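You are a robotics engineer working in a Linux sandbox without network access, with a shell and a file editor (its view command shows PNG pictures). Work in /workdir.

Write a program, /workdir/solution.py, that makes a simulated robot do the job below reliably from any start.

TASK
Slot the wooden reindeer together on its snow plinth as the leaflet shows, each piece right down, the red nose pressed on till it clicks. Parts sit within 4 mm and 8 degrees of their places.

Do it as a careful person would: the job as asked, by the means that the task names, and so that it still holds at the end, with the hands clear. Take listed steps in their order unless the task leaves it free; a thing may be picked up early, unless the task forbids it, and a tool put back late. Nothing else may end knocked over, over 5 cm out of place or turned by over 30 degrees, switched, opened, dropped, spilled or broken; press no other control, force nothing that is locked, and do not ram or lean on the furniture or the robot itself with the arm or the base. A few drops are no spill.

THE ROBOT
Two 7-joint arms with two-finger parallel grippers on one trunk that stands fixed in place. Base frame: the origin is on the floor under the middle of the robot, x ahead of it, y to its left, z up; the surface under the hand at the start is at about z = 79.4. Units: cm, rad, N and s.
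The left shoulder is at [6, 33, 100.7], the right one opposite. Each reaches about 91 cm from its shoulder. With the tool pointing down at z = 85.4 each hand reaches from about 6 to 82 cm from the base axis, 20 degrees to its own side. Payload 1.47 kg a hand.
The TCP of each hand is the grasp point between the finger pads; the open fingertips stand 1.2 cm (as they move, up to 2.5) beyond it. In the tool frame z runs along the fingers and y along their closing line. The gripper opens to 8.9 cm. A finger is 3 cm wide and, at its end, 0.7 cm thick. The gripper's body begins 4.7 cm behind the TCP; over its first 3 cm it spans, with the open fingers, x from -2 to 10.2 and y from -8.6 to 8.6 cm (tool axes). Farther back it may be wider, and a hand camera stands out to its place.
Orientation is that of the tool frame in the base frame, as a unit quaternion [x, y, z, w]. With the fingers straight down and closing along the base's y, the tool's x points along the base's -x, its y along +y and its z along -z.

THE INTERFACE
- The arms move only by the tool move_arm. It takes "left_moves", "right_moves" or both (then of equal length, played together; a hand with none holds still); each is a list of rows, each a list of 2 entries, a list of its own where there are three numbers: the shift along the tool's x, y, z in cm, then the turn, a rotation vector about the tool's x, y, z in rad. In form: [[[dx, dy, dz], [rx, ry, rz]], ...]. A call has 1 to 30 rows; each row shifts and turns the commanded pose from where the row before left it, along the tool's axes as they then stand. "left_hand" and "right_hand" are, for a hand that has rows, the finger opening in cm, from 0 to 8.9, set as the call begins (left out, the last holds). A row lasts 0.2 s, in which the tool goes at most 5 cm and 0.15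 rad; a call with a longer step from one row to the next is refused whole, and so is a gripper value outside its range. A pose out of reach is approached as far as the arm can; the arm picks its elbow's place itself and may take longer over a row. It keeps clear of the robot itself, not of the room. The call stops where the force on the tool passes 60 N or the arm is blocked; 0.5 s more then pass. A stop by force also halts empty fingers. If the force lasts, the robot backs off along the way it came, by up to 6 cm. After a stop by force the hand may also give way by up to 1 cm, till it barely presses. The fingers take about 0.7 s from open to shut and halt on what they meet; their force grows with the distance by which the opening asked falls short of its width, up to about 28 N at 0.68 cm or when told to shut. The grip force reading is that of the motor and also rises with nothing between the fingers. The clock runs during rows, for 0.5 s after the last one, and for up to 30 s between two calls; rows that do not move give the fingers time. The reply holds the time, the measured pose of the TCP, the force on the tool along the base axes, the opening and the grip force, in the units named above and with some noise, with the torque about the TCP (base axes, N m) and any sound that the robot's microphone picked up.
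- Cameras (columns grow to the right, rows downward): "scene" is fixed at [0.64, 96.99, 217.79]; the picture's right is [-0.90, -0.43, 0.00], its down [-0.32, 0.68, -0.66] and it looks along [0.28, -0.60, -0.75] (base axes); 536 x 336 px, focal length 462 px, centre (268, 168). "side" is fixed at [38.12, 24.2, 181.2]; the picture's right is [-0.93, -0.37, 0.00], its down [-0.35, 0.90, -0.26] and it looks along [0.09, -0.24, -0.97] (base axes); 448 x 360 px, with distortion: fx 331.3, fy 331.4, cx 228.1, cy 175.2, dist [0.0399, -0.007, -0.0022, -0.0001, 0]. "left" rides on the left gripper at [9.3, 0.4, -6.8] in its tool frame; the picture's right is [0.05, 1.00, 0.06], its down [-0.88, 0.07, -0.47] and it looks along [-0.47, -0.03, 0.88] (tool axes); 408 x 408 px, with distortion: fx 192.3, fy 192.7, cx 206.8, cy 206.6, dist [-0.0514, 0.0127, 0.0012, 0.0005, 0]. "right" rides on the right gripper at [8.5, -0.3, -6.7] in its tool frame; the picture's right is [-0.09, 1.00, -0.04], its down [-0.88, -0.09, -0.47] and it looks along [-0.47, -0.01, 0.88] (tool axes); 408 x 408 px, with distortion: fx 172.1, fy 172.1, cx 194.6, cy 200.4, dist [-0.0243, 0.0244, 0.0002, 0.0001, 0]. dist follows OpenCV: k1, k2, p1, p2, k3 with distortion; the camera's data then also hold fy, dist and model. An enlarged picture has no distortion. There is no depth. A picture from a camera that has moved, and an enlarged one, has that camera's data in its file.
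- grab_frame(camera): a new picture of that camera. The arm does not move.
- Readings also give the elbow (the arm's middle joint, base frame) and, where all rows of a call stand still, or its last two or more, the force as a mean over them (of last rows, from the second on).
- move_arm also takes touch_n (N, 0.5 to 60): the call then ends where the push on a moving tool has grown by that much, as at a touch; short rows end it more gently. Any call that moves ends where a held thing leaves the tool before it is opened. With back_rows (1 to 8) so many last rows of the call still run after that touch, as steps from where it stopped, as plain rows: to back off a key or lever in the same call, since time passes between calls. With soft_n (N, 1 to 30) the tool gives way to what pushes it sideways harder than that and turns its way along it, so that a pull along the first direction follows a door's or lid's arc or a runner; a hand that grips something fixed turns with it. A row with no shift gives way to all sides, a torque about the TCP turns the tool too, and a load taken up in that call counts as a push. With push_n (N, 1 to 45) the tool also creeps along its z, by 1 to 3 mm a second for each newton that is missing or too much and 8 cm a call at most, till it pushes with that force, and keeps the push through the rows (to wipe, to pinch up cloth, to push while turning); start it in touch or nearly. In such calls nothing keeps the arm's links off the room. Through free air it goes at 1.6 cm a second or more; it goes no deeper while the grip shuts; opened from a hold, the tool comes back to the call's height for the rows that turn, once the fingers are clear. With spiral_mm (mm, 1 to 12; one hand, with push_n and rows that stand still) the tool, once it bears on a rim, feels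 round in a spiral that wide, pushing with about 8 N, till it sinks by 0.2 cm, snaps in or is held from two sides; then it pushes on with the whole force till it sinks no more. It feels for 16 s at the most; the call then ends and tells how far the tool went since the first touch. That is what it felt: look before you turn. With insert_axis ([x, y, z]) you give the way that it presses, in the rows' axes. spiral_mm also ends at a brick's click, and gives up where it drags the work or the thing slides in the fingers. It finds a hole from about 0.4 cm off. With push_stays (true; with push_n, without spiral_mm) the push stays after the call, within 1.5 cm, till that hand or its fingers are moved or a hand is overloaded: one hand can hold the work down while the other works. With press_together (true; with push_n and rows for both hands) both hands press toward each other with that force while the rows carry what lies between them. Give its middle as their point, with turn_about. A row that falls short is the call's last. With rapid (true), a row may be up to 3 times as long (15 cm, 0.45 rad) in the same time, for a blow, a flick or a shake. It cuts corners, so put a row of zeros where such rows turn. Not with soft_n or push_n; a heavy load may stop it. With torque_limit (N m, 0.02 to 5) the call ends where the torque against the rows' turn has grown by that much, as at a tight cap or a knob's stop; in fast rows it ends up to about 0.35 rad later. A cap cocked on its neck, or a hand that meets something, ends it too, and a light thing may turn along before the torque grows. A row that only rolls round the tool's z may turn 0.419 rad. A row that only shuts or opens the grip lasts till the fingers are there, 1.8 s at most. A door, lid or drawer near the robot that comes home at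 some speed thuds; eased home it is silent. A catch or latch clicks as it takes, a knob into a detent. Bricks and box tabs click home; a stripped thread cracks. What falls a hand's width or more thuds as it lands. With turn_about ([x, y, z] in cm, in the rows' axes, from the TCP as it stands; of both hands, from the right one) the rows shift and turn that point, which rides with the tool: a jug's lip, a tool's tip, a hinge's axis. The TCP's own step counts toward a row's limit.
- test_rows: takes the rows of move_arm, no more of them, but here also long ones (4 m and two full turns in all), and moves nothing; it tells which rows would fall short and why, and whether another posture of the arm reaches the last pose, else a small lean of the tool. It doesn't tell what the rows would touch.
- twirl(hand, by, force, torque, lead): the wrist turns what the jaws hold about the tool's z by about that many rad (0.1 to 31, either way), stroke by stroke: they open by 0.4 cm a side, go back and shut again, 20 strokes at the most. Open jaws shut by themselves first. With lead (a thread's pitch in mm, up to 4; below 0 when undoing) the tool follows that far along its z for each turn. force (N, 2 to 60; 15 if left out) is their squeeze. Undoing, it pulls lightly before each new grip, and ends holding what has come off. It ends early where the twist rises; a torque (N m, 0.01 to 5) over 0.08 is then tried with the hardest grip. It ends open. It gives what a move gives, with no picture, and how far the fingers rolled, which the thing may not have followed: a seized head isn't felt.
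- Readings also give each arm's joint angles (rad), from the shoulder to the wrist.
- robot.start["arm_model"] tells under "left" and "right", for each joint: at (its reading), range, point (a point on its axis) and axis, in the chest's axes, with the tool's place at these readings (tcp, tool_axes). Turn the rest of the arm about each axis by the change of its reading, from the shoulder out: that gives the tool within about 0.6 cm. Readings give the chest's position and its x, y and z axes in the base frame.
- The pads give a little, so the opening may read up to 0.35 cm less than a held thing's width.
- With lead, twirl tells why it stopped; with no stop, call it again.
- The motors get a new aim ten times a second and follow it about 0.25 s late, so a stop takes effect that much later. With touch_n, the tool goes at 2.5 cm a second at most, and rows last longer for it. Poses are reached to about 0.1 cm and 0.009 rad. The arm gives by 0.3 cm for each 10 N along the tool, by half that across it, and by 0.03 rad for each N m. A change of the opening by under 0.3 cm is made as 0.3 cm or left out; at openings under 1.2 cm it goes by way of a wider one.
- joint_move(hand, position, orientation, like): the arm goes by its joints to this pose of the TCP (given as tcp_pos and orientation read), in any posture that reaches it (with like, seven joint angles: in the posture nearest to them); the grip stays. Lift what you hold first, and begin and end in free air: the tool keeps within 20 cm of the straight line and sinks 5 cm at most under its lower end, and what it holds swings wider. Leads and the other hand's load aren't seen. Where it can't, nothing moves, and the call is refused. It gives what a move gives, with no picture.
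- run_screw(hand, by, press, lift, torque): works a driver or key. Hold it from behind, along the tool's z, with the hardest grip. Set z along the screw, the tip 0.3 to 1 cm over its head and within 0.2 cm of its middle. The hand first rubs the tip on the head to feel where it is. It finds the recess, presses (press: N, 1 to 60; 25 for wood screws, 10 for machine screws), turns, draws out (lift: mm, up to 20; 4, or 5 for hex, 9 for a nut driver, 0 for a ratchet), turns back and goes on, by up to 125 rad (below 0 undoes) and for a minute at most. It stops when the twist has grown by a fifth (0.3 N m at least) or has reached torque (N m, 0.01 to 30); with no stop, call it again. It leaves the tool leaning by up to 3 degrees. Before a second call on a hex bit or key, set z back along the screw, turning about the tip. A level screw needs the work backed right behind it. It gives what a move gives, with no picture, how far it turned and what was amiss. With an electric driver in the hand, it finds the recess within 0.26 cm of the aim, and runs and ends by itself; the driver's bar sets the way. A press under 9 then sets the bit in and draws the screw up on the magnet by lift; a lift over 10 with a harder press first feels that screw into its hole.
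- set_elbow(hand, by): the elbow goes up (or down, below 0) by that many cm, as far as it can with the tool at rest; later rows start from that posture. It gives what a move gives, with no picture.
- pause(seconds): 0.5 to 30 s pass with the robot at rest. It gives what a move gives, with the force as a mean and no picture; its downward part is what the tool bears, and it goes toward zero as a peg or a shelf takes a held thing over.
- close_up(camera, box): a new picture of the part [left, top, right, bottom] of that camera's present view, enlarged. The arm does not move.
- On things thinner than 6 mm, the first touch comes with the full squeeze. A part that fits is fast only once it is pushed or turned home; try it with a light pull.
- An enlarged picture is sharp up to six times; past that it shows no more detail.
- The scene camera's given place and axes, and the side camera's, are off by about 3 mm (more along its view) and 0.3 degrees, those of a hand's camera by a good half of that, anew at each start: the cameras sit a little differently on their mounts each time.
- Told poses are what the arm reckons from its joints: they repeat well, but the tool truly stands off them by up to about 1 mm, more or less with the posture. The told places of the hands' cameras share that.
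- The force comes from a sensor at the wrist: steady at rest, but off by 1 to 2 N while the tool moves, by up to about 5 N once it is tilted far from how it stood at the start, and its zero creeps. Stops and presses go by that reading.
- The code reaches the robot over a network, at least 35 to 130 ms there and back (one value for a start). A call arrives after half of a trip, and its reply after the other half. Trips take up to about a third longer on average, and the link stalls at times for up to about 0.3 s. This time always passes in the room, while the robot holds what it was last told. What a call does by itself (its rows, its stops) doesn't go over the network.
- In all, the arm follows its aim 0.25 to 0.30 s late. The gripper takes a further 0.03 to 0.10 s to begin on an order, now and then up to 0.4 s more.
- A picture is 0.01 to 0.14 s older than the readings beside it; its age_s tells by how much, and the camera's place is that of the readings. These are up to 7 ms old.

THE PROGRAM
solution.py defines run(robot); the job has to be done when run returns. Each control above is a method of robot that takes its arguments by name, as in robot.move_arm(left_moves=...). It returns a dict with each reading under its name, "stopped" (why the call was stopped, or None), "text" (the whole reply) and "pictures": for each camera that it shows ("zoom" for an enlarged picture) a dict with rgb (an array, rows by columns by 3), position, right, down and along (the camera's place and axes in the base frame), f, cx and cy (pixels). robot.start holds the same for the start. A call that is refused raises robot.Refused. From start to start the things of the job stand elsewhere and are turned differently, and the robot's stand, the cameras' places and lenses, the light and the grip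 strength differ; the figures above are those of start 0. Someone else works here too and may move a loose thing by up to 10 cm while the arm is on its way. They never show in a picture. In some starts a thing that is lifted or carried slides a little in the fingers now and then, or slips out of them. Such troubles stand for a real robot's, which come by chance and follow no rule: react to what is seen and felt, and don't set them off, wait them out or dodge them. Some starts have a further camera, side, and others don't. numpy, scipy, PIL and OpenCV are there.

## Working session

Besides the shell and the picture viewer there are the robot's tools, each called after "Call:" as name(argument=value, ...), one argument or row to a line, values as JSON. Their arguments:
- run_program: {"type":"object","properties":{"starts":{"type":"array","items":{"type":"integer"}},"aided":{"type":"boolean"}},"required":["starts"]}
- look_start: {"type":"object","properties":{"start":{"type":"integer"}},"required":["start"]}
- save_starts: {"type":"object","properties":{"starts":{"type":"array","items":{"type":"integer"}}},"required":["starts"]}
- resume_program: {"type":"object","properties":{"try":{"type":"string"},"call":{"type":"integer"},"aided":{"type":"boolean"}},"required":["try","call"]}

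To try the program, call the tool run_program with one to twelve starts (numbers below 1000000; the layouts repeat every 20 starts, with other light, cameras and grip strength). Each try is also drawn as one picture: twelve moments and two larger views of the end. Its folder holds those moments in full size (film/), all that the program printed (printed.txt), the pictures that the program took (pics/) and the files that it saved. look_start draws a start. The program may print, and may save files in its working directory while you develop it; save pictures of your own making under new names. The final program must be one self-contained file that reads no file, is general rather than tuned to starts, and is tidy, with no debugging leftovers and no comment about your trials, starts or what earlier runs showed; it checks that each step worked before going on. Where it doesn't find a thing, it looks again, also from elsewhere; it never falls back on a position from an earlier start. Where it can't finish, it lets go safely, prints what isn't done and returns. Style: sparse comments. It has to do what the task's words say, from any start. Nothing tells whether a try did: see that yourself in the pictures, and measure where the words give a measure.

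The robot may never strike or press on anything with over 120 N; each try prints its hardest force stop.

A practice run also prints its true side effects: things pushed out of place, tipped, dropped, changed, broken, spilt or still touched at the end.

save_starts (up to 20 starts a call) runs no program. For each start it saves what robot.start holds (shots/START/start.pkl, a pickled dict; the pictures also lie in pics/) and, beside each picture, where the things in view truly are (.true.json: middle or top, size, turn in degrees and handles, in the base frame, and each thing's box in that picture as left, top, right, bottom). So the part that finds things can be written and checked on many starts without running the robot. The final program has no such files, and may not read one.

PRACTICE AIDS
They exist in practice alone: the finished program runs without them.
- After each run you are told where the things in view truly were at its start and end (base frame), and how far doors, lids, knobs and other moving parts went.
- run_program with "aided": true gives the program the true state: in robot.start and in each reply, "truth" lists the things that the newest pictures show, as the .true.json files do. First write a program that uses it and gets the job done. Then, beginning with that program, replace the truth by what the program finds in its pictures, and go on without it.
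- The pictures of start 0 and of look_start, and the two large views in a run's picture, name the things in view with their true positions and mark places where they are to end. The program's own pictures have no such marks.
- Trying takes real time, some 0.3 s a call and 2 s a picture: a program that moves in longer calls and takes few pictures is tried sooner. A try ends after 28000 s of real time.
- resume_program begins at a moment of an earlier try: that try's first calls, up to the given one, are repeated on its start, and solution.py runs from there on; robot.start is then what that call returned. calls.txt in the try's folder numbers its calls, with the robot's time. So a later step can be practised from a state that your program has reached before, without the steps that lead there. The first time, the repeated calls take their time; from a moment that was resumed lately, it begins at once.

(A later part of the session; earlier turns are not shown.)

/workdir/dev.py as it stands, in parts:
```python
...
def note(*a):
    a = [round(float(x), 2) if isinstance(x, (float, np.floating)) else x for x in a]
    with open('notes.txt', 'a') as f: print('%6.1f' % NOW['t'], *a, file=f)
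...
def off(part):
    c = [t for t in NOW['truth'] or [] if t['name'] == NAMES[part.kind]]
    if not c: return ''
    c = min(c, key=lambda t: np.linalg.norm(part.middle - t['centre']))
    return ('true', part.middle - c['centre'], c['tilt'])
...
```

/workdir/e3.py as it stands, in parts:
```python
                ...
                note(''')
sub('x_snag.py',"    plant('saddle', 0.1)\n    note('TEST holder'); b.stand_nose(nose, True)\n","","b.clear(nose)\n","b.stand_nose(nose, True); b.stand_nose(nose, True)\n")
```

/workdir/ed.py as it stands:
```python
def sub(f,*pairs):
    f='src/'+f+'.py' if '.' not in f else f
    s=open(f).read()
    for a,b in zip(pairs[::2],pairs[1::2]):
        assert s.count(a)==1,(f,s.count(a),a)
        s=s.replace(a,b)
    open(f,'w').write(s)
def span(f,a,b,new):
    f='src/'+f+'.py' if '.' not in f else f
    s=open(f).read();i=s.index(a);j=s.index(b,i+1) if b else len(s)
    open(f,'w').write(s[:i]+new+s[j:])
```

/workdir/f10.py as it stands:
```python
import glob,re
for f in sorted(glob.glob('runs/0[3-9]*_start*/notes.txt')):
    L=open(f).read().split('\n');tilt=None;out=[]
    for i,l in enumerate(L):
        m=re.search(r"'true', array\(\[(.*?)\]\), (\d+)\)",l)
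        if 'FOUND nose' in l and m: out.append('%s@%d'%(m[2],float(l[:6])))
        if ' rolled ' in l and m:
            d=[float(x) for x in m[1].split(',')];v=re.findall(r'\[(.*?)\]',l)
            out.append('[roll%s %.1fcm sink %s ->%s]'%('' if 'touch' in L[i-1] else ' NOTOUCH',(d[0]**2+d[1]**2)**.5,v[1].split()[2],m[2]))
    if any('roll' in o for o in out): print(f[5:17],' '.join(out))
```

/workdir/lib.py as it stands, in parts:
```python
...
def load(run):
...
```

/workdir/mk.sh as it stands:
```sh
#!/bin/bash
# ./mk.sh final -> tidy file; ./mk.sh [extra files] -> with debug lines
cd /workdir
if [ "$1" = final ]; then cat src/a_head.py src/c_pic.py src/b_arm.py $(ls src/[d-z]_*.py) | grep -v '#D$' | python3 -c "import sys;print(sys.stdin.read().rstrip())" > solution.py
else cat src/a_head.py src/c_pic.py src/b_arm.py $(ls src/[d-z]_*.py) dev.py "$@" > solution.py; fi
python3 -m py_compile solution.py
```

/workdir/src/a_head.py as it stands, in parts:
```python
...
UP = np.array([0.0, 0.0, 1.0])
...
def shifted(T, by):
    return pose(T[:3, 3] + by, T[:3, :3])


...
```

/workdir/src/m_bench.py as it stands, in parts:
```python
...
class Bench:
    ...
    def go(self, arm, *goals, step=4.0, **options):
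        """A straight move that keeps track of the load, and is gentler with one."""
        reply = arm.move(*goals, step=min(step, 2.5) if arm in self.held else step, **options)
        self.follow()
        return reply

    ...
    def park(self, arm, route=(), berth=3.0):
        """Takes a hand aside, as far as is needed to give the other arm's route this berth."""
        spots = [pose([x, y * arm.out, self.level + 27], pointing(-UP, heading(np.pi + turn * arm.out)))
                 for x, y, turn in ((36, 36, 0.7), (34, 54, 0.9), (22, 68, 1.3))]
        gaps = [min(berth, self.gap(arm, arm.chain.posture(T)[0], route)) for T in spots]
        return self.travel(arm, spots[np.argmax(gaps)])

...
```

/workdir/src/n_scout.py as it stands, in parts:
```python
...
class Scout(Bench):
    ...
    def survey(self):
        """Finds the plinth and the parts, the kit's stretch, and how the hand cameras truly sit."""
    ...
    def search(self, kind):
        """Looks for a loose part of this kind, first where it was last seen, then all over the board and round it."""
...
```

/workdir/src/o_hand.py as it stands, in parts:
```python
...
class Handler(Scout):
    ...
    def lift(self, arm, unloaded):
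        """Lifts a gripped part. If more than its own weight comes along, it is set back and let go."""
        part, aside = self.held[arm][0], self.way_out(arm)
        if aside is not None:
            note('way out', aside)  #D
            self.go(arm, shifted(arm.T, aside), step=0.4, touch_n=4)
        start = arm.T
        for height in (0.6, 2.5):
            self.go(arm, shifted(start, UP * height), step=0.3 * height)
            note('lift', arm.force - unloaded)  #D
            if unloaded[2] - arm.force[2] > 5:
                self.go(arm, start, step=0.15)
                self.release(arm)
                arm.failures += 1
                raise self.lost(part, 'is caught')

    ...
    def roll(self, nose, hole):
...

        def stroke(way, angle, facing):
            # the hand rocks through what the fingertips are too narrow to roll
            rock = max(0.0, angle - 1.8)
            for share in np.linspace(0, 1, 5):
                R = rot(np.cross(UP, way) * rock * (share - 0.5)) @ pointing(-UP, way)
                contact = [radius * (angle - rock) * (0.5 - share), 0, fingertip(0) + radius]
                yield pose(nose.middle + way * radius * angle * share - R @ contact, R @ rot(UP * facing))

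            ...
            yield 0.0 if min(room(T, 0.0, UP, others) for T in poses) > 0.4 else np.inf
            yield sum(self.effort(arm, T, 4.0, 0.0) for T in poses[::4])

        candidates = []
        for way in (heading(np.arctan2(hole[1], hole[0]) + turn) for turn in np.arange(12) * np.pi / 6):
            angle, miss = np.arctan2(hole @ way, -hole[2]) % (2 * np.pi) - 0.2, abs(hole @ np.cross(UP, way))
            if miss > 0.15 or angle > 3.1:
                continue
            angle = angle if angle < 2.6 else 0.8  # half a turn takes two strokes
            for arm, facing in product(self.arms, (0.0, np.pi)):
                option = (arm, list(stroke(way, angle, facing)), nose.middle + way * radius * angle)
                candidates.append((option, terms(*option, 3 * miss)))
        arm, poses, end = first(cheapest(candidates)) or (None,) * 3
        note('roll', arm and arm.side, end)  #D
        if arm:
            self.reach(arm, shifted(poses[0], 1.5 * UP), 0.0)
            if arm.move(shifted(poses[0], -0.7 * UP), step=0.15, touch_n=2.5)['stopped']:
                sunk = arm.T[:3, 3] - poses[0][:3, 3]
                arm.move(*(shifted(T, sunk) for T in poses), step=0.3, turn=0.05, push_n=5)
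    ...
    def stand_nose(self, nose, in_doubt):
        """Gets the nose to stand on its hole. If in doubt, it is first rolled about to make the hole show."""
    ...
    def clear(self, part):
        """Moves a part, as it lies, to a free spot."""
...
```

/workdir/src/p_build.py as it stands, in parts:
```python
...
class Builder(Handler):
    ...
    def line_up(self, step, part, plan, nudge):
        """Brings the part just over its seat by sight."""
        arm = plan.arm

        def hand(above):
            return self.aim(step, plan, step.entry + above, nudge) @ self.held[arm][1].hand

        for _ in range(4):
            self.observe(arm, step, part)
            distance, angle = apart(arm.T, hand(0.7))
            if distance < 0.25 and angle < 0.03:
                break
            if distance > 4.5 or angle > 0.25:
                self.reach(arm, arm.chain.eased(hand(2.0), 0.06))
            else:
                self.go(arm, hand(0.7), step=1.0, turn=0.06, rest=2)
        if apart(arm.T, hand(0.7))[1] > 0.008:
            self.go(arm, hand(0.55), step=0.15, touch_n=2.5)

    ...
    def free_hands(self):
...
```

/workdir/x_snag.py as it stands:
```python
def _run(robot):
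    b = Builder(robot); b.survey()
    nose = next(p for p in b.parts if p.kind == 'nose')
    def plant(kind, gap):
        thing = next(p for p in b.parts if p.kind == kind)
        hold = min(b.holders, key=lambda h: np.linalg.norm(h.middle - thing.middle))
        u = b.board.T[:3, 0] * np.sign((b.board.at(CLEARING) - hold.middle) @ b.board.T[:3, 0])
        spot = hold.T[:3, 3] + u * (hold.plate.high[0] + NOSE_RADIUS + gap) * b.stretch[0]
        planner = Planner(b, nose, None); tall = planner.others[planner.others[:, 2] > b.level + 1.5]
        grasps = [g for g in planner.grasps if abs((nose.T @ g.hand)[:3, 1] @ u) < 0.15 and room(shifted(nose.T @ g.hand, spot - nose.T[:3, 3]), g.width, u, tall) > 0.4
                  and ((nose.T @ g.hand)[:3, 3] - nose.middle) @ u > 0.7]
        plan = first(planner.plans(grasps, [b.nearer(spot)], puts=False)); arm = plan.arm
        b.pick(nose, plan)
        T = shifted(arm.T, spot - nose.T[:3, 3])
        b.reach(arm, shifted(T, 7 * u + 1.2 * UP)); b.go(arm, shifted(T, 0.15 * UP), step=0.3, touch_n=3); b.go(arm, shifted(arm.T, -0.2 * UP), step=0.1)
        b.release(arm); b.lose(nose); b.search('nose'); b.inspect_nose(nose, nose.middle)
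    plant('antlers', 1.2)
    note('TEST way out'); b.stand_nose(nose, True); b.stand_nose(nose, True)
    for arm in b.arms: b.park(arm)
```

Call:
run_program(
  starts=[306,301,303],
  aided=true,
)

```text
start 306: the program ran to its end; ended at 174 s after 106 calls; force stops 0; side effects: the hand isn't clear of deer nose; picture: runs/054_start306/film.png
truly, at the start (base frame, cm): pair of legs middle [71.6, 18.0, 71.6], turned -17.0 degrees; pair of legs middle [66.9, 10.4, 71.6], turned 175.0 degrees; reindeer rib middle [65.3, 23.7, 68.8], turned 55.0 degrees; reindeer rib middle [59.0, 14.8, 68.8], turned 55.0 degrees; red saddle middle [55.1, 24.2, 69.1], turned 55.0 degrees; white tail middle [30.3, -7.0, 68.7], turned 62.0 degrees; pair of ears middle [26.7, -17.1, 67.7], turned 66.0 degrees; pair of antlers middle [35.2, -17.6, 70.6], turned 55.0 degrees; reindeer body middle [44.4, -24.0, 71.5], turned -124.0 degrees; red nose middle [31.2, -1.4, 66.9], turned 3.0 degrees; reindeer leaflet middle [65.4, -20.4, 77.6], turned -124.0 degrees; beeswax candle middle [44.0, -50.5, 70.2], turned -172.0 degrees; snow plinth middle [52.0, -1.5, 66.9], turned -125.0 degrees; reindeer board middle [48.1, 0.1, 66.3], turned -125.0 degrees; brass candle cup middle [37.1, -49.7, 67.7], turned -179.0 degrees; beeswax candle middle [49.6, -59.1, 70.2], turned -141.0 degrees
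truly, at the end (base frame, cm): pair of legs middle [71.6, 18.0, 71.6], turned -17.0 degrees; pair of legs middle [66.9, 10.4, 71.6], turned 175.0 degrees; reindeer rib middle [65.3, 23.7, 68.8], turned 55.0 degrees; reindeer rib middle [59.0, 14.8, 68.8], turned 55.0 degrees; red saddle middle [55.1, 24.2, 69.1], turned 55.0 degrees; white tail middle [30.3, -7.0, 68.7], turned 62.0 degrees; pair of ears middle [26.7, -17.1, 67.7], turned 66.0 degrees; pair of antlers middle [34.5, -18.5, 70.9], turned 55.0 degrees; reindeer body middle [44.4, -24.0, 71.5], turned -124.0 degrees; red nose middle [45.1, 7.9, 66.9], turned -46.0 degrees; reindeer board middle [48.1, 0.1, 66.3], turned -125.0 degrees; snow plinth middle [52.0, -1.5, 66.9], turned -125.0 degrees; reindeer leaflet middle [65.4, -20.4, 77.6], turned -124.0 degrees
<run_path>.Lost: the nose slipped out of the fingers

start 301: the program ran to its end; ended at 90 s after 44 calls; force stops 0; side effects: none; picture: runs/054_start301/film.png
truly, at the start (base frame, cm): pair of legs middle [68.8, 27.4, 78.1], turned 6.0 degrees; pair of legs middle [65.3, 14.4, 78.1], turned 20.0 degrees; reindeer rib middle [57.5, 29.1, 75.3], turned 68.0 degrees; reindeer rib middle [56.3, 16.7, 75.3], turned 76.0 degrees; red saddle middle [48.8, 24.6, 75.6], turned 76.0 degrees; white tail middle [37.8, -14.8, 75.2], turned 76.0 degrees; pair of ears middle [36.3, -27.3, 74.3], turned 82.0 degrees; pair of antlers middle [46.8, -24.3, 77.1], turned 77.0 degrees; reindeer body middle [54.7, -27.5, 78.1], turned -104.0 degrees; red nose middle [41.3, -4.1, 73.5], turned -19.0 degrees; snow plinth middle [55.6, -2.2, 73.5], turned -104.0 degrees; reindeer board middle [51.1, -2.1, 72.9], turned -104.0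 degrees; reindeer leaflet middle [82.1, -14.4, 84.7], turned -121.0 degrees
truly, at the end (base frame, cm): pair of legs middle [68.8, 27.4, 78.1], turned 6.0 degrees; pair of legs middle [65.3, 14.4, 78.1], turned 20.0 degrees; reindeer rib middle [57.5, 29.1, 75.3], turned 68.0 degrees; reindeer rib middle [56.3, 16.7, 75.3], turned 76.0 degrees; red saddle middle [48.8, 24.6, 75.6], turned 76.0 degrees; white tail middle [37.8, -14.8, 75.2], turned 76.0 degrees; pair of ears middle [36.3, -27.3, 74.3], turned 82.0 degrees; pair of antlers middle [46.8, -24.3, 77.1], turned 77.0 degrees; reindeer body middle [54.7, -27.5, 78.1], turned -104.0 degrees; red nose middle [41.3, -4.1, 73.5], turned -19.0 degrees; reindeer board middle [51.1, -2.1, 72.9], turned -104.0 degrees; snow plinth middle [55.6, -2.2, 73.5], turned -104.0 degrees
AttributeError: 'NoneType' object has no attribute 'arm'

start 303: the program ran to its end; ended at 84 s after 49 calls; force stops 0; side effects: none; picture: runs/054_start303/film.png
truly, at the start (base frame, cm): pair of legs middle [64.3, 23.5, 78.8], turned 93.0 degrees; pair of legs middle [64.6, 15.8, 78.8], turned 157.0 degrees; reindeer rib middle [55.6, 26.7, 76.1], turned 95.0 degrees; reindeer rib middle [54.2, 17.4, 76.1], turned 89.0 degrees; red saddle middle [47.9, 21.8, 76.4], turned 83.0 degrees; white tail middle [42.0, -17.5, 76.0], turned 83.0 degrees; pair of ears middle [41.9, -29.8, 75.1], turned 77.0 degrees; pair of antlers middle [49.9, -26.1, 77.9], turned 83.0 degrees; reindeer body middle [59.7, -27.7, 78.8], turned -97.0 degrees; red nose middle [36.8, -12.6, 73.5], turned 140.0 degrees; reindeer board middle [53.2, -3.7, 73.7], turned -97.0 degrees; snow plinth middle [57.6, -3.3, 74.3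], turned -97.0 degrees
truly, at the end (base frame, cm): pair of legs middle [64.3, 23.5, 78.8], turned 93.0 degrees; pair of legs middle [64.6, 15.8, 78.8], turned 157.0 degrees; reindeer rib middle [55.6, 26.7, 76.1], turned 95.0 degrees; reindeer rib middle [54.2, 17.4, 76.1], turned 89.0 degrees; red saddle middle [47.9, 21.8, 76.4], turned 83.0 degrees; white tail middle [42.0, -17.5, 76.0], turned 83.0 degrees; pair of ears middle [41.9, -29.8, 75.1], turned 77.0 degrees; pair of antlers middle [49.9, -26.1, 77.9], turned 83.0 degrees; reindeer body middle [59.7, -27.7, 78.8], turned -97.0 degrees; red nose middle [36.8, -12.6, 73.5], turned 140.0 degrees; reindeer board middle [53.2, -3.7, 73.7], turned -97.0 degrees; snow plinth middle [57.6, -3.3, 74.3], turned -97.0 degrees
AttributeError: 'NoneType' object has no attribute 'arm'
```

```bash
cd /workdir; grep -v "confirm\|view\|found\|hole\|  ~\|^    \|search" runs/054_start306/notes.txt | cut -c1-170; grep -A12 Traceback runs/054_start301/notes.txt | grep File; python3 - <<'EOF'
import pickle,numpy as np
d=pickle.load(open('runs/054_start306/log.pkl','rb'))
for F in d['fits']:
    a=[t['centre'] for t in F['truth'] or [] if 'antlers' in t['name']]
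    if a: print(F['t'],F['tag'],a[0],end=' | ')
EOF
```

```text
  69.9 survey #1 [91.22 92.16] [('body', 0.93), ('legs', 0.94), ('legs', 0.96), ('antlers', 0.91), ('saddle', 0.88), ('rib', 0.94), ('rib', 0.92), ('ears', 0.87), ('tail'
  69.9 pick nose right ball 1.62 tip [0.99 0.   1.1 ] [ 0. -1.  0.] [ 0.78  0.   -0.62] z [-0.45 -0.64 -0.62]
 100.9    ! right move_arm [-0.1  0.3  0.8] stopped in row 10 (right hand): touch
 102.1 grip 1.82 1.82 [0.3 0.4 1.2] [-0.07  0.03  0.13]
 103.5 lift [-0.2  0.   0. ]
 104.7 lift [ 0.1  0.  -0.1]
 131.2 FOUND nose 0.98 [18.81 -4.55  0.76] y [-0.  1.  0.] z [0. 0. 1.] ('true', array([-0.07,  0.01, -0.1 ]), 0)
 140.2 FOUND nose 1.0 [18.8  -4.59  0.77] y [-0.  1.  0.] z [0. 0. 1.] ('true', array([-0.09,  0.03, -0.09]), 0)
 140.2 TEST way out
 148.8 FOUND nose 1.0 [18.79 -4.56  0.73] y [-0.  1.  0.] z [0. 0. 1.] ('true', array([-0.07,  0.03, -0.13]), 0)
 148.8 roll None None
 148.8 pick nose right ball 1.26 tip [1.05 0.   0.79] [ 0. -1.  0.] [ 0.56  0.   -0.83] z [-0.32 -0.46 -0.83]
 164.0 grip 1.82 1.82 [0.5 1.4 3. ] [0.08 0.1  0.13]
 164.0 way out [2.6 1.5 0.3]
 165.2    ! right move_arm [-0.3 -0.5  3.6] stopped in row 3 (right hand): touch
 166.6 lift [ 0.  -0.1  0. ]
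 167.8 lift [ 0.  -0.1  0.1]
 167.8 put down nose (array([0., 0., 1.]), array([-0.56,  0.08, -0.83]))
 174.4    ! right move_arm [ 0.1  0.6 -0.1] stopped in row 1 (right hand): the held thing left the tool; the commanded pose is now the measured one
 174.4 LOST nose slipped out of the fingers [ -3.6  -11.52   2.62]
 174.4 Traceback (most recent call last):
  File "solution.py", line 2391, in run
  File "solution.py", line 2412, in _run
  File "solution.py", line 1993, in stand_nose
  File "solution.py", line 2006, in clear
  File "solution.py", line 1925, in put_down
  File "solution.py", line 1240, in go
  File "solution.py", line 1252, in follow
<run_path>.Lost: the nose slipped out of the fingers

 174.4 END cpu 32 s, 284 MB
  File "solution.py", line 2391, in run
  File "solution.py", line 2411, in _run
  File "solution.py", line 2406, in plant
69.9 confirm [35.2, -17.6, 70.6] | 69.9 survey [35.2, -17.6, 70.6] | 97.8 confirm [35.2, -17.6, 70.6] | 131.2 confirm [35.2, -17.6, 70.6] | 131.2 confirm [35.2, -17.6, 70.6] | 131.2 confirm [35.2, -17.6, 70.6] | 131.2 confirm [35.2, -17.6, 70.6] | 131.2 confirm [35.2, -17.6, 70.6] | 131.2 confirm [35.2, -17.6, 70.6] | 131.2 confirm [35.2, -17.6, 70.6] | 131.2 confirm [35.2, -17.6, 70.6] | 131.2 confirm [35.2, -17.6, 70.6] | 131.2 search [35.2, -17.6, 70.6] | 140.2 hole [35.2, -17.6, 70.6] | 148.8 hole [35.2, -17.6, 70.6] | 160.3 confirm [35.2, -17.6, 70.6] | 
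```

```bash
cd /workdir; cat > e4.py <<'EOF'
from ed import *
sub('o_hand','self.go(arm, shifted(arm.T, aside), step=0.4, touch_n=4)','self.go(arm, shifted(arm.T, aside * UP), shifted(arm.T, aside), step=0.2, touch_n=6)')
sub('x_snag.py',"    plant('antlers', 1.2)\n","    try: plant('antlers', 1.2)\n    except (AttributeError, Trouble): b.free_hands(); b.search('nose'); b.clear(nose); b.search('nose')\n",
"b.stand_nose(nose, True); b.stand_nose(nose, True)\n","""
    for _ in range(4):
        try:
            if nose.T is None: b.search('nose')
            b.stand_nose(nose, True)
        except Trouble as t: print(t); b.free_hands()
""")
EOF
python3 e4.py; ./mk.sh x_snag.py
```

```text
(no output)
```

Call:
run_program(
  starts=[306,301,303],
  aided=true,
)

```text
start 306: the program ran to its end; ended at 531 s after 380 calls; force stops 0; side effects: none; picture: runs/055_start306/film.png
truly, at the start (base frame, cm): pair of legs middle [71.6, 18.0, 71.6], turned -17.0 degrees; pair of legs middle [66.9, 10.4, 71.6], turned 175.0 degrees; reindeer rib middle [65.3, 23.7, 68.8], turned 55.0 degrees; reindeer rib middle [59.0, 14.8, 68.8], turned 55.0 degrees; red saddle middle [55.1, 24.2, 69.1], turned 55.0 degrees; white tail middle [30.3, -7.0, 68.7], turned 62.0 degrees; pair of ears middle [26.7, -17.1, 67.7], turned 66.0 degrees; pair of antlers middle [35.2, -17.6, 70.6], turned 55.0 degrees; reindeer body middle [44.4, -24.0, 71.5], turned -124.0 degrees; red nose middle [31.2, -1.4, 66.9], turned 3.0 degrees; reindeer leaflet middle [65.4, -20.4, 77.6], turned -124.0 degrees; beeswax candle middle [44.0, -50.5, 70.2], turned -172.0 degrees; snow plinth middle [52.0, -1.5, 66.9], turned -125.0 degrees; reindeer board middle [48.1,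 0.1, 66.3], turned -125.0 degrees; brass candle cup middle [37.1, -49.7, 67.7], turned -179.0 degrees; beeswax candle middle [49.6, -59.1, 70.2], turned -141.0 degrees
truly, at the end (base frame, cm): pair of legs middle [71.6, 18.0, 71.6], turned -17.0 degrees; pair of legs middle [66.9, 10.4, 71.6], turned 175.0 degrees; reindeer rib middle [65.3, 23.7, 68.8], turned 55.0 degrees; reindeer rib middle [59.0, 14.7, 68.8], turned 55.0 degrees; red saddle middle [55.1, 24.2, 69.1], turned 55.0 degrees; white tail middle [30.3, -7.0, 68.7], turned 62.0 degrees; pair of ears middle [26.7, -17.1, 67.7], turned 66.0 degrees; pair of antlers middle [35.2, -17.6, 70.6], turned 55.0 degrees; reindeer body middle [44.3, -24.0, 71.5], turned -124.0 degrees; red nose middle [49.4, 12.1, 66.9], turned -87.0 degrees; beeswax candle middle [44.0, -50.5, 70.2], turned -172.0 degrees; brass candle cup middle [37.1, -49.7, 67.7], turned -179.0 degrees; brass candle cup middle [38.2, -56.2, 67.7], turned -128.0 degrees; beeswax candle middle [44.4, -60.2, 70.2], turned -95.0 degrees; beeswax candle middle [49.6, -59.1, 70.2], turned -141.0 degrees; brass candle cup middle [22.9, -57.4, 67.7], turned -105.0 degrees

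start 301: the program ran to its end; ended at 775 s after 547 calls; force stops 0; side effects: none; picture: runs/055_start301/film.png
truly, at the start (base frame, cm): pair of legs middle [68.8, 27.4, 78.1], turned 6.0 degrees; pair of legs middle [65.3, 14.4, 78.1], turned 20.0 degrees; reindeer rib middle [57.5, 29.1, 75.3], turned 68.0 degrees; reindeer rib middle [56.3, 16.7, 75.3], turned 76.0 degrees; red saddle middle [48.8, 24.6, 75.6], turned 76.0 degrees; white tail middle [37.8, -14.8, 75.2], turned 76.0 degrees; pair of ears middle [36.3, -27.3, 74.3], turned 82.0 degrees; pair of antlers middle [46.8, -24.3, 77.1], turned 77.0 degrees; reindeer body middle [54.7, -27.5, 78.1], turned -104.0 degrees; red nose middle [41.3, -4.1, 73.5], turned -19.0 degrees; snow plinth middle [55.6, -2.2, 73.5], turned -104.0 degrees; reindeer board middle [51.1, -2.1, 72.9], turned -104.0 degrees; reindeer leaflet middle [82.1, -14.4, 84.7], turned -121.0 degrees
truly, at the end (base frame, cm): pair of legs middle [68.8, 27.4, 78.1], turned 6.0 degrees; pair of legs middle [65.3, 14.4, 78.1], turned 20.0 degrees; reindeer rib middle [57.5, 29.1, 75.3], turned 68.0 degrees; reindeer rib middle [56.3, 16.7, 75.3], turned 76.0 degrees; red saddle middle [48.8, 24.6, 75.6], turned 76.0 degrees; white tail middle [37.8, -14.8, 75.2], turned 76.0 degrees; pair of ears middle [36.3, -27.3, 74.3], turned 82.0 degrees; pair of antlers middle [46.8, -24.3, 77.1], turned 77.0 degrees; reindeer body middle [54.7, -27.5, 78.1], turned -104.0 degrees; red nose middle [41.6, -0.1, 73.5], turned 148.0 degrees; brass candle cup middle [55.6, -53.5, 74.2], turned -157.0 degrees; brass candle cup middle [59.3, -61.8, 74.2], turned -91.0 degrees; beeswax candle middle [66.5, -59.6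, 77.1], turned -157.0 degrees; brass candle cup middle [48.9, -70.4, 74.2], turned -131.0 degrees
the nose would not stand on its hole
the nose is not where it was
the nose would not stand on its hole

start 303: the program ran to its end; ended at 100 s after 61 calls; force stops 0; side effects: none; picture: runs/055_start303/film.png
truly, at the start (base frame, cm): pair of legs middle [64.3, 23.5, 78.8], turned 93.0 degrees; pair of legs middle [64.6, 15.8, 78.8], turned 157.0 degrees; reindeer rib middle [55.6, 26.7, 76.1], turned 95.0 degrees; reindeer rib middle [54.2, 17.4, 76.1], turned 89.0 degrees; red saddle middle [47.9, 21.8, 76.4], turned 83.0 degrees; white tail middle [42.0, -17.5, 76.0], turned 83.0 degrees; pair of ears middle [41.9, -29.8, 75.1], turned 77.0 degrees; pair of antlers middle [49.9, -26.1, 77.9], turned 83.0 degrees; reindeer body middle [59.7, -27.7, 78.8], turned -97.0 degrees; red nose middle [36.8, -12.6, 73.5], turned 140.0 degrees; reindeer board middle [53.2, -3.7, 73.7], turned -97.0 degrees; snow plinth middle [57.6, -3.3, 74.3], turned -97.0 degrees
truly, at the end (base frame, cm): pair of legs middle [64.3, 23.5, 78.8], turned 93.0 degrees; pair of legs middle [64.6, 15.8, 78.8], turned 157.0 degrees; reindeer rib middle [55.6, 26.7, 76.1], turned 95.0 degrees; reindeer rib middle [54.2, 17.4, 76.1], turned 89.0 degrees; red saddle middle [47.9, 21.8, 76.4], turned 83.0 degrees; white tail middle [42.0, -17.5, 76.0], turned 83.0 degrees; pair of ears middle [41.9, -29.8, 75.1], turned 77.0 degrees; pair of antlers middle [49.9, -26.1, 77.9], turned 83.0 degrees; reindeer body middle [59.7, -27.7, 78.8], turned -97.0 degrees; red nose middle [35.2, -10.0, 73.5], turned 142.0 degrees; reindeer board middle [53.2, -3.7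, 73.7], turned -97.0 degrees; snow plinth middle [57.6, -3.3, 74.3], turned -97.0 degrees
<run_path>.Lost: the nose has been moved
```

```bash
cd /workdir; python3 f10.py | grep ^055 | cut -c1-2200; grep "way out" runs/055*/notes.txt; grep " hole \| roll " runs/055_start301/notes.txt | sed "s/('true', array//" | cut -c1-110 | head -44; sed -n 1,200p runs/055_start303/notes.txt | grep -i "nose" | cut -c1-170
```

```text
055_start301 0@146 0@156 [roll 3.3cm sink 0.16 ->44] 45@180 [roll 1.8cm sink -0.11 ->157] 180@213 [roll 1.3cm sink -0.27 ->178] 180@233 [roll 1.5cm sink -0.29 ->179] 180@254 [roll 1.5cm sink -0.26 ->180] 180@276 [roll 1.2cm sink -0.24 ->178] 180@296 [roll 1.2cm sink -0.29 ->178] 180@317 [roll 1.5cm sink -0.26 ->179] 180@338 [roll 1.6cm sink -0.27 ->179] 180@359 [roll 1.4cm sink -0.26 ->179] 180@380 [roll 1.3cm sink -0.25 ->179] 180@400 66@428 66@437 [roll 2.0cm sink -0.11 ->65] 66@463 [roll 2.0cm sink -0.07 ->139] 146@489 146@532 [roll 2.3cm sink -0.09 ->6] 0@556 0@564 [roll 3.2cm sink 0.19 ->54] 45@588 [roll 2.0cm sink -0.03 ->166] 180@613 [roll 1.3cm sink -0.21 ->179] 180@633 [roll 1.4cm sink -0.17 ->179] 180@654 [roll 1.2cm sink -0.17 ->179] 180@674 [roll 1.5cm sink -0.16 ->179] 180@694 [roll 1.5cm sink -0.14 ->180] 180@714 [roll 1.3cm sink -0.18 ->179] 180@734 [roll 1.5cm sink -0.17 ->179] 180@754 [roll 1.5cm sink -0.2 ->179]
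055_start306 0@131 0@140 0@149 0@203 [roll 2.7cm sink 0.16 ->59] 145@226 [roll 1.8cm sink -0.02 ->39] 145@250 [roll 2.4cm sink -0.08 ->3] 0@275 0@284 [roll 2.8cm sink 0.09 ->67] 67@308 [roll 1.8cm sink -0.1 ->176] 180@331 [roll 1.1cm sink 0.03 ->156] 145@351 [roll 2.3cm sink -0.12 ->4] 0@374 0@382 [roll 2.6cm sink 0.09 ->64] 74@406 [roll 1.8cm sink -0.09 ->172] 180@429 [roll 0.7cm sink -0.07 ->143] 145@451 [roll 2.2cm sink -0.15 ->5] 0@473 0@481 [roll 2.8cm sink 0.11 ->59] 145@504 [roll 2.4cm sink -0.02 ->8] 0@526
runs/055_start301/notes.txt: 146.7 TEST way out
runs/055_start306/notes.txt: 140.3 TEST way out
runs/055_start306/notes.txt: 165.5 way out [0.  2.5 0.3]
 156.2 hole 0.0 -6.82 [ 0.67 -0.73  0.1 ] 95.77 ([-0.03,  0.03, -0.12]), 0) #27
 156.2 roll left [44.01  2.78 73.38]
 180.7 hole 0.0 -6.56 [ 0.67 -0.73  0.1 ] 95.77 ([-0.01,  0.05, -0.1 ]), 45) #28
 180.7 roll right [43.52 -0.5  73.5 ]
 213.8 hole 45.68 -7.73 [-0.02  0.01  1.  ] 178.52 ([-0.06,  0.04,  0.02]), 180) #29
 213.8 roll right [42.78 -0.75 73.52]
 233.9 hole 50.25 -7.88 [-0.03 -0.04  1.  ] 177.44 ([-0.06, -0.01,  0.03]), 180) #30
 233.9 roll right [42.99 -0.76 73.53]
 254.2 hole 45.38 -7.7 [-0.06 -0.    1.  ] 176.38 ([-0.05, -0.04,  0.  ]), 180) #31
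 254.2 roll right [44.44 -0.42 73.5 ]
 276.1 hole 47.64 -7.78 [-0.03 -0.04  1.  ] 177.44 ([-0.07,  0.01, -0.  ]), 180) #32
 276.1 roll right [44.39 -0.26 73.5 ]
 296.2 hole 48.64 -8.05 [-0.03 -0.04  1.  ] 177.44 ([ 0.02, -0.01,  0.03]), 180) #33
 296.2 roll right [43.01 -0.7  73.53]
 317.9 hole 47.38 -7.05 [-0.02  0.01  1.  ] 178.52 ([-0.03, -0.02,  0.01]), 180) #34
 317.9 roll right [43.21 -0.75 73.51]
 338.0 hole 48.04 -7.66 [ 0.04 -0.04  1.  ] 176.69 ([-0.01, -0.03,  0.02]), 180) #35
 338.0 roll right [44.61 -0.8  73.52]
 359.7 hole 47.25 -8.2 [-0.06 -0.    1.  ] 176.38 ([-0.05,  0.05,  0.03]), 180) #36
 359.7 roll right [44.67 -1.29 73.53]
 380.2 hole 49.16 -7.97 [-0.06 -0.    1.  ] 176.38 ([-0.05,  0.05,  0.01]), 180) #37
 380.2 roll right [43.2  -1.67 73.51]
 400.7 hole 48.28 -7.69 [-0.03 -0.04  1.  ] 177.44 ([0.01, 0.03, 0.06]), 180) #38
 400.7 roll right [43.17 -1.38 73.56]
 437.4 hole 0.0 -8.15 [ 0.67 -0.73  0.1 ] 95.77 ([-0.04,  0.06,  0.01]), 66) #50
 437.4 roll right [46.23 -4.98 73.51]
 463.8 hole 0.0 -8.61 [ 0.67 -0.73  0.1 ] 95.77 ([-0.07,  0.02, -0.04]), 66) #51
 463.8 roll right [46.89 -3.22 73.46]
 489.7 hole 44.36 -9.09 [-0.49  0.13  0.86] 149.13 ([-0.03,  0.02,  0.03]), 146) #52
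 489.7 roll None None
 532.1 hole 39.22 -7.19 [-0.45  0.23  0.86] 149.62 ([-0.08,  0.01, -0.05]), 146) #54
 532.1 roll left [42.56  5.63 73.45]
 556.4 hole 0.0 -6.72 [ 0.67 -0.73  0.1 ] 95.77 ([-0.05,  0.07, -0.14]), 0) #55
 564.0 hole 0.0 -6.78 [ 0.67 -0.73  0.1 ] 95.77 ([-0.08,  0.07, -0.14]), 0) #56
 564.0 roll left [41.85  3.71 73.36]
 588.7 hole 0.0 -6.28 [ 0.67 -0.73  0.1 ] 95.77 ([-0.04,  0.01, -0.14]), 45) #57
 588.7 roll left [41.39  0.75 73.46]
 613.4 hole 49.65 -7.46 [-0.07 -0.05  1.  ] 175.09 ([-0.1 ,  0.06,  0.01]), 180) #58
 613.4 roll left [40.76  0.29 73.51]
 633.7 hole 49.26 -7.04 [-0.01 -0.07  1.  ] 175.82 ([-0.03,  0.05, -0.02]), 180) #59
 633.7 roll left [40.81  0.22 73.48]
 654.0 hole 49.84 -7.09 [-0.06 -0.    1.  ] 176.38 ([-0.03,  0.05, -0.04]), 180) #60
 654.0 roll left [40.73  0.17 73.46]
 674.1 hole 51.59 -6.84 [-0.03 -0.04  1.  ] 177.44 ([-0.05, -0.03, -0.02]), 180) #61
  61.4 found nose 0.92 [ 11.91 -19.37  -0.28] y [0. 1. 0.] z [0. 0. 1.] ('true', array([ 0.02,  0.  , -0.24]), 0)
  95.5 confirm nose #13 0.97 [48, 48, 48] [ 0.03  0.01 -0.03  0.    0.   -0.  ]
  95.5 search nose [-14  14 -22   8] #18 cpu 27 s, 286 MB
  95.5 pick nose right ball 0.54 tip [-0.   -0.9   0.17] [-1.  0.  0.] [ 0.  0. -1.] z [ 0.  0. -1.]
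 100.3 confirm nose #19 0.17 [48] [-0.01  0.32  0.05  0.    0.   -0.  ]
 100.3 LOST nose has been moved [ 11.94 -19.36  -0.29]
    except (AttributeError, Trouble): b.free_hands(); b.search('nose'); b.clear(nose); b.search('nose')
<run_path>.Lost: the nose has been moved
```

```bash
cd /workdir; cat > e5.py <<'EOF'
from ed import *
sub('o_hand','''        def stroke(way, angle, facing):
            # the hand rocks through what the fingertips are too narrow to roll
            rock = max(0.0, angle - 1.8)
''','''        def stroke(way, angle, rock, facing):
''',
'''            angle = angle if angle < 2.6 else 0.8  # half a turn takes two strokes
''','''            # the hand rocks through what the fingertips are too narrow to roll; a flat that faces up is only tipped
            angle, rock = (angle, max(0.0, angle - 1.8)) if angle < 2.6 else (1.1, 1.1)
''','list(stroke(way, angle, facing))','list(stroke(way, angle, rock, facing))')
EOF
python3 e5.py; cat > x_roll2.py <<'EOF'

def _run(robot):
    b = Builder(robot); b.survey()
    nose = next(p for p in b.parts if p.kind == 'nose')
    for _ in range(4):
        try:
            if nose.T is None: b.search('nose')
            b.stand_nose(nose, True); note('STOOD', off(nose))
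        except Trouble as t: print(t); b.free_hands()
    for arm in b.arms: b.park(arm)
EOF
./mk.sh x_roll2.py
```

```text
(no output)
```

Call:
run_program(
  starts=[306,301,303],
  aided=true,
)

```text
start 306: the program ran to its end; ended at 364 s after 255 calls; force stops 0; side effects: none; picture: runs/056_start306/film.png
truly, at the start (base frame, cm): pair of legs middle [71.6, 18.0, 71.6], turned -17.0 degrees; pair of legs middle [66.9, 10.4, 71.6], turned 175.0 degrees; reindeer rib middle [65.3, 23.7, 68.8], turned 55.0 degrees; reindeer rib middle [59.0, 14.8, 68.8], turned 55.0 degrees; red saddle middle [55.1, 24.2, 69.1], turned 55.0 degrees; white tail middle [30.3, -7.0, 68.7], turned 62.0 degrees; pair of ears middle [26.7, -17.1, 67.7], turned 66.0 degrees; pair of antlers middle [35.2, -17.6, 70.6], turned 55.0 degrees; reindeer body middle [44.4, -24.0, 71.5], turned -124.0 degrees; red nose middle [31.2, -1.4, 66.9], turned 3.0 degrees; reindeer leaflet middle [65.4, -20.4, 77.6], turned -124.0 degrees; beeswax candle middle [44.0, -50.5, 70.2], turned -172.0 degrees; snow plinth middle [52.0, -1.5, 66.9], turned -125.0 degrees; reindeer board middle [48.1, 0.1, 66.3], turned -125.0 degrees; brass candle cup middle [37.1, -49.7, 67.7], turned -179.0 degrees; beeswax candle middle [49.6, -59.1, 70.2], turned -141.0 degrees
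truly, at the end (base frame, cm): pair of legs middle [71.6, 18.0, 71.6], turned -17.0 degrees; pair of legs middle [66.9, 10.4, 71.6], turned 175.0 degrees; reindeer rib middle [65.3, 23.7, 68.8], turned 55.0 degrees; reindeer rib middle [59.0, 14.8, 68.8], turned 55.0 degrees; red saddle middle [55.1, 24.2, 69.1], turned 55.0 degrees; white tail middle [30.3, -7.0, 68.7], turned 62.0 degrees; pair of ears middle [26.7, -17.1, 67.7], turned 66.0 degrees; pair of antlers middle [35.2, -17.6, 70.6], turned 55.0 degrees; reindeer body middle [44.4, -24.0, 71.5], turned -124.0 degrees; red nose middle [45.1, 9.9, 66.9], turned -8.0 degrees; beeswax candle middle [44.0, -50.5, 70.2], turned -172.0 degrees; brass candle cup middle [37.1, -49.7, 67.7], turned -179.0 degrees; brass candle cup middle [38.2, -56.2, 67.7], turned -128.0 degrees; beeswax candle middle [44.4, -60.2, 70.2], turned -95.0 degrees; beeswax candle middle [49.6, -59.1, 70.2], turned -141.0 degrees; brass candle cup middle [22.9, -57.4, 67.7], turned -105.0 degrees

start 301: the program ran to its end; ended at 489 s after 320 calls; force stops 0; side effects: none; picture: runs/056_start301/film.png
truly, at the start (base frame, cm): pair of legs middle [68.8, 27.4, 78.1], turned 6.0 degrees; pair of legs middle [65.3, 14.4, 78.1], turned 20.0 degrees; reindeer rib middle [57.5, 29.1, 75.3], turned 68.0 degrees; reindeer rib middle [56.3, 16.7, 75.3], turned 76.0 degrees; red saddle middle [48.8, 24.6, 75.6], turned 76.0 degrees; white tail middle [37.8, -14.8, 75.2], turned 76.0 degrees; pair of ears middle [36.3, -27.3, 74.3], turned 82.0 degrees; pair of antlers middle [46.8, -24.3, 77.1], turned 77.0 degrees; reindeer body middle [54.7, -27.5, 78.1], turned -104.0 degrees; red nose middle [41.3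, -4.1, 73.5], turned -19.0 degrees; snow plinth middle [55.6, -2.2, 73.5], turned -104.0 degrees; reindeer board middle [51.1, -2.1, 72.9], turned -104.0 degrees; reindeer leaflet middle [82.1, -14.4, 84.7], turned -121.0 degrees
truly, at the end (base frame, cm): pair of legs middle [68.8, 27.4, 78.1], turned 6.0 degrees; pair of legs middle [65.3, 14.4, 78.1], turned 20.0 degrees; reindeer rib middle [57.5, 29.1, 75.3], turned 68.0 degrees; reindeer rib middle [56.3, 16.7, 75.3], turned 76.0 degrees; red saddle middle [48.8, 24.6, 75.6], turned 76.0 degrees; white tail middle [37.8, -14.8, 75.2], turned 76.0 degrees; pair of ears middle [36.3, -27.3, 74.3], turned 82.0 degrees; pair of antlers middle [46.8, -24.3, 77.1], turned 77.0 degrees; reindeer body middle [54.7, -27.5, 78.1], turned -104.0 degrees; red nose middle [53.5, 10.6, 73.5], turned 30.0 degrees; brass candle cup middle [55.6, -53.5, 74.2], turned -157.0 degrees; brass candle cup middle [59.3, -61.8, 74.2], turned -91.0 degrees; beeswax candle middle [66.5, -59.6, 77.1], turned -157.0 degrees; brass candle cup middle [48.9, -70.4, 74.2], turned -131.0 degrees
the nose has been moved

start 303: the program ran to its end; ended at 341 s after 234 calls; force stops 0; side effects: none; picture: runs/056_start303/film.png
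truly, at the start (base frame, cm): pair of legs middle [64.3, 23.5, 78.8], turned 93.0 degrees; pair of legs middle [64.6, 15.8, 78.8], turned 157.0 degrees; reindeer rib middle [55.6, 26.7, 76.1], turned 95.0 degrees; reindeer rib middle [54.2, 17.4, 76.1], turned 89.0 degrees; red saddle middle [47.9, 21.8, 76.4], turned 83.0 degrees; white tail middle [42.0, -17.5, 76.0], turned 83.0 degrees; pair of ears middle [41.9, -29.8, 75.1], turned 77.0 degrees; pair of antlers middle [49.9, -26.1, 77.9], turned 83.0 degrees; reindeer body middle [59.7, -27.7, 78.8], turned -97.0 degrees; red nose middle [36.8, -12.6, 73.5], turned 140.0 degrees; reindeer board middle [53.2, -3.7, 73.7], turned -97.0 degrees; snow plinth middle [57.6, -3.3, 74.3], turned -97.0 degrees
truly, at the end (base frame, cm): pair of legs middle [64.3, 23.5, 78.8], turned 93.0 degrees; pair of legs middle [64.6, 15.8, 78.8], turned 157.0 degrees; reindeer rib middle [55.6, 26.7, 76.1], turned 95.0 degrees; reindeer rib middle [54.2, 17.4, 76.1], turned 89.0 degrees; red saddle middle [47.9, 21.8, 76.4], turned 83.0 degrees; white tail middle [42.0, -17.5, 76.0], turned 83.0 degrees; pair of ears middle [41.9, -29.8, 75.1], turned 77.0 degrees; pair of antlers middle [49.9, -26.1, 77.9], turned 83.0 degrees; reindeer body middle [59.7, -27.7, 78.8], turned -97.0 degrees; red nose middle [44.8, 2.2, 74.3], turned 112.0 degrees; brass candle cup middle [61.1, -59.2, 75.1], turned -83.0 degrees
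the nose has been moved
```

```bash
cd /workdir; python3 f10.py | grep ^056 | cut -c1-1500; grep STOOD runs/056*/notes.txt
```

```text
056_start301 0@103 0@123 0@132 [roll 3.1cm sink 0.17 ->45] 45@166 [roll 1.9cm sink -0.07 ->160] 180@192 [roll 1.7cm sink 0.04 ->147] 146@218 [roll 2.4cm sink -0.15 ->7] 0@242 0@251 [roll 3.0cm sink 0.2 ->46] 66@277 [roll 1.9cm sink -0.01 ->140] 146@303 146@335 [roll 2.4cm sink -0.09 ->0] 0@359 0@369 [roll 2.9cm sink 0.18 ->27] 0@395 [roll 2.8cm sink 0.19 ->30] 66@421 [roll 2.1cm sink 0.05 ->93] 146@444 [roll 2.2cm sink -0.23 ->2] 0@478
056_start303 0@98 0@110 0@118 0@158 [roll 2.0cm sink 0.03 ->123] 122@195 [roll 1.9cm sink -0.16 ->3] 0@219 0@228 [roll 1.9cm sink 0.03 ->119] 121@253 [roll 1.9cm sink -0.2 ->2] 0@277 0@286 [roll 2.0cm sink 0.02 ->121] 121@311 [roll 1.8cm sink -0.17 ->6] 0@336
056_start306 0@101 0@149 [roll 1.9cm sink 0.11 ->117] 120@171 [roll 1.8cm sink -0.06 ->9] 0@194 0@203 [roll 1.9cm sink 0.09 ->119] 120@226 [roll 1.7cm sink -0.06 ->10] 0@248 0@256 [roll 1.9cm sink 0.05 ->119] 120@278 [roll 1.8cm sink -0.09 ->3] 0@302 0@311 [roll 2.8cm sink 0.1 ->64] 145@335 [roll 2.3cm sink -0.13 ->5] 0@360
runs/056_start301/notes.txt: 242.7 STOOD ('true', array([-0.04,  0.04, -0.11]), 0)
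runs/056_start301/notes.txt: 359.3 STOOD ('true', array([-0.03,  0.09, -0.14]), 0)
runs/056_start301/notes.txt: 478.2 STOOD ('true', array([-0.1 ,  0.04, -0.12]), 0)
runs/056_start303/notes.txt: 219.2 STOOD ('true', array([-0.05, -0.01, -0.06]), 0)
runs/056_start303/notes.txt: 277.8 STOOD ('true', array([ 0.02,  0.01, -0.06]), 0)
runs/056_start303/notes.txt: 336.6 STOOD ('true', array([ 0.03,  0.07, -0.05]), 0)
runs/056_start306/notes.txt: 194.6 STOOD ('true', array([-0.01,  0.01, -0.13]), 0)
runs/056_start306/notes.txt: 248.2 STOOD ('true', array([-0.07,  0.03, -0.1 ]), 0)
runs/056_start306/notes.txt: 302.6 STOOD ('true', array([-0.03, -0.01, -0.1 ]), 0)
runs/056_start306/notes.txt: 360.1 STOOD ('true', array([-0.05, -0.  , -0.1 ]), 0)
```

```bash
cd /workdir; ./mk.sh final; cp solution.py final_v3.py; diff final_v2.py solution.py; awk 'length>120' solution.py | wc -l; grep -n "note(\|shot(\|NOW\|truth\|open(" solution.py; python3 -m pyflakes solution.py 2>&1 | head
```

```text
1657c1657,1659
<         return 1.5 * max(0, 0.6 - free) if free > 0.15 else np.inf
---
>         if free < 0.15 or hand_clearance(T, grasp.width, self.others) < 0.1:
>             return np.inf
>         return 1.5 * max(0, 0.6 - free)
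1747a1750,1785
>     def way_out(self, arm):
>         """The shift that draws a load out from under what overhangs it, or None where it is to go straight up."""
>         part, grasp = self.held[arm]
>         own, others = part.cloud(), self.obstacles([part])
>         others = others[others[:, 2] > own[:, 2].min() + 0.3]
>         tall = others[others[:, 2] > self.level + HOLDER_HIGH + 0.3]
> 
>         def overhung(shift):
>             return ((cdist((own + shift)[:, :2], tall[:, :2]) < 0.5) & (own[:, 2:] < tall[:, 2])).any()
> 
>         def free(shift):
>             hand = hand_clearance(shifted(arm.T, shift), grasp.width, others)
>             return hand > 0.1 and cdist(own + shift, others).min() > 0.3
> 
>         ways = [heading(turn) for turn in np.arange(12) * np.pi / 6] if overhung(0.0) else []
>         for far in np.arange(0.5, 8, 0.5):
>             ways = [way for way in ways if free(way * far + 0.3 * UP)]
>             for way in ways:
>                 if not overhung(way * far):
>                     return way * far + 0.3 * UP
>         return None
> 
>     def lift(self, arm, unloaded):
>         """Lifts a gripped part. If more than its own weight comes along, it is set back and let go."""
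>         part, aside = self.held[arm][0], self.way_out(arm)
>         if aside is not None:
>             self.go(arm, shifted(arm.T, aside * UP), shifted(arm.T, aside), step=0.2, touch_n=6)
>         start = arm.T
>         for height in (0.6, 2.5):
>             self.go(arm, shifted(start, UP * height), step=0.3 * height)
>             if unloaded[2] - arm.force[2] > 5:
>                 self.go(arm, start, step=0.15)
>                 self.release(arm)
>                 arm.failures += 1
>                 raise self.lost(part, 'is caught')
> 
1758c1796
<         hand = arm.chain.eased(part.T @ grasp.hand, CANT)
---
>         hand, unloaded = arm.chain.eased(part.T @ grasp.hand, CANT), arm.force
1773c1811
<         self.go(arm, shifted(arm.T, UP * 2.5), step=0.7)
---
>         self.lift(arm, unloaded)
1878,1880c1916
<         def stroke(way, angle, facing):
<             # the hand rocks through what the fingertips are too narrow to roll
<             rock = max(0.0, angle - 1.8)
---
>         def stroke(way, angle, rock, facing):
1890c1926,1927
<             yield 0.0 if level and cdist(track, others).min() > 1.8 else np.inf
---
>             run_out = end + 2 * unit(end - nose.middle)
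>             yield 0.0 if level and cdist([*track, run_out], others).min() > 1.8 else np.inf
1897,1898c1934,1939
<             for arm, facing in product(self.arms, (0.0, np.pi)) if miss < 0.15 and angle < 3.1 else ():
<                 option = (arm, list(stroke(way, angle, facing)), nose.middle + way * radius * angle)
---
>             if miss > 0.15 or angle > 3.1:
>                 continue
>             # the hand rocks through what the fingertips are too narrow to roll; a flat that faces up is only tipped
>             angle, rock = (angle, max(0.0, angle - 1.8)) if angle < 2.6 else (1.1, 1.1)
>             for arm, facing in product(self.arms, (0.0, np.pi)):
>                 option = (arm, list(stroke(way, angle, rock, facing)), nose.middle + way * radius * angle)
1903,1905c1944,1946
<             arm.move(shifted(poses[0], -0.4 * UP), step=0.15, touch_n=2.5)
<             sunk = arm.T[:3, 3] - poses[0][:3, 3]
<             arm.move(*(shifted(T, sunk) for T in poses), step=0.3, turn=0.05, push_n=5)
---
>             if arm.move(shifted(poses[0], -0.7 * UP), step=0.15, touch_n=2.5)['stopped']:
>                 sunk = arm.T[:3, 3] - poses[0][:3, 3]
>                 arm.move(*(shifted(T, sunk) for T in poses), step=0.3, turn=0.05, push_n=5)
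1912c1953,1954
<         guesses = [0.8 * way + 0.6 * UP for way in (-u, -u, v) if in_doubt]
---
>         inward = u if (self.board.at(CLEARING) - place) @ u > 0 else -u
>         guesses = [0.8 * way + 0.6 * UP for way in (inward, inward, v) if in_doubt]
0
python3.13: No module named pyflakes
```

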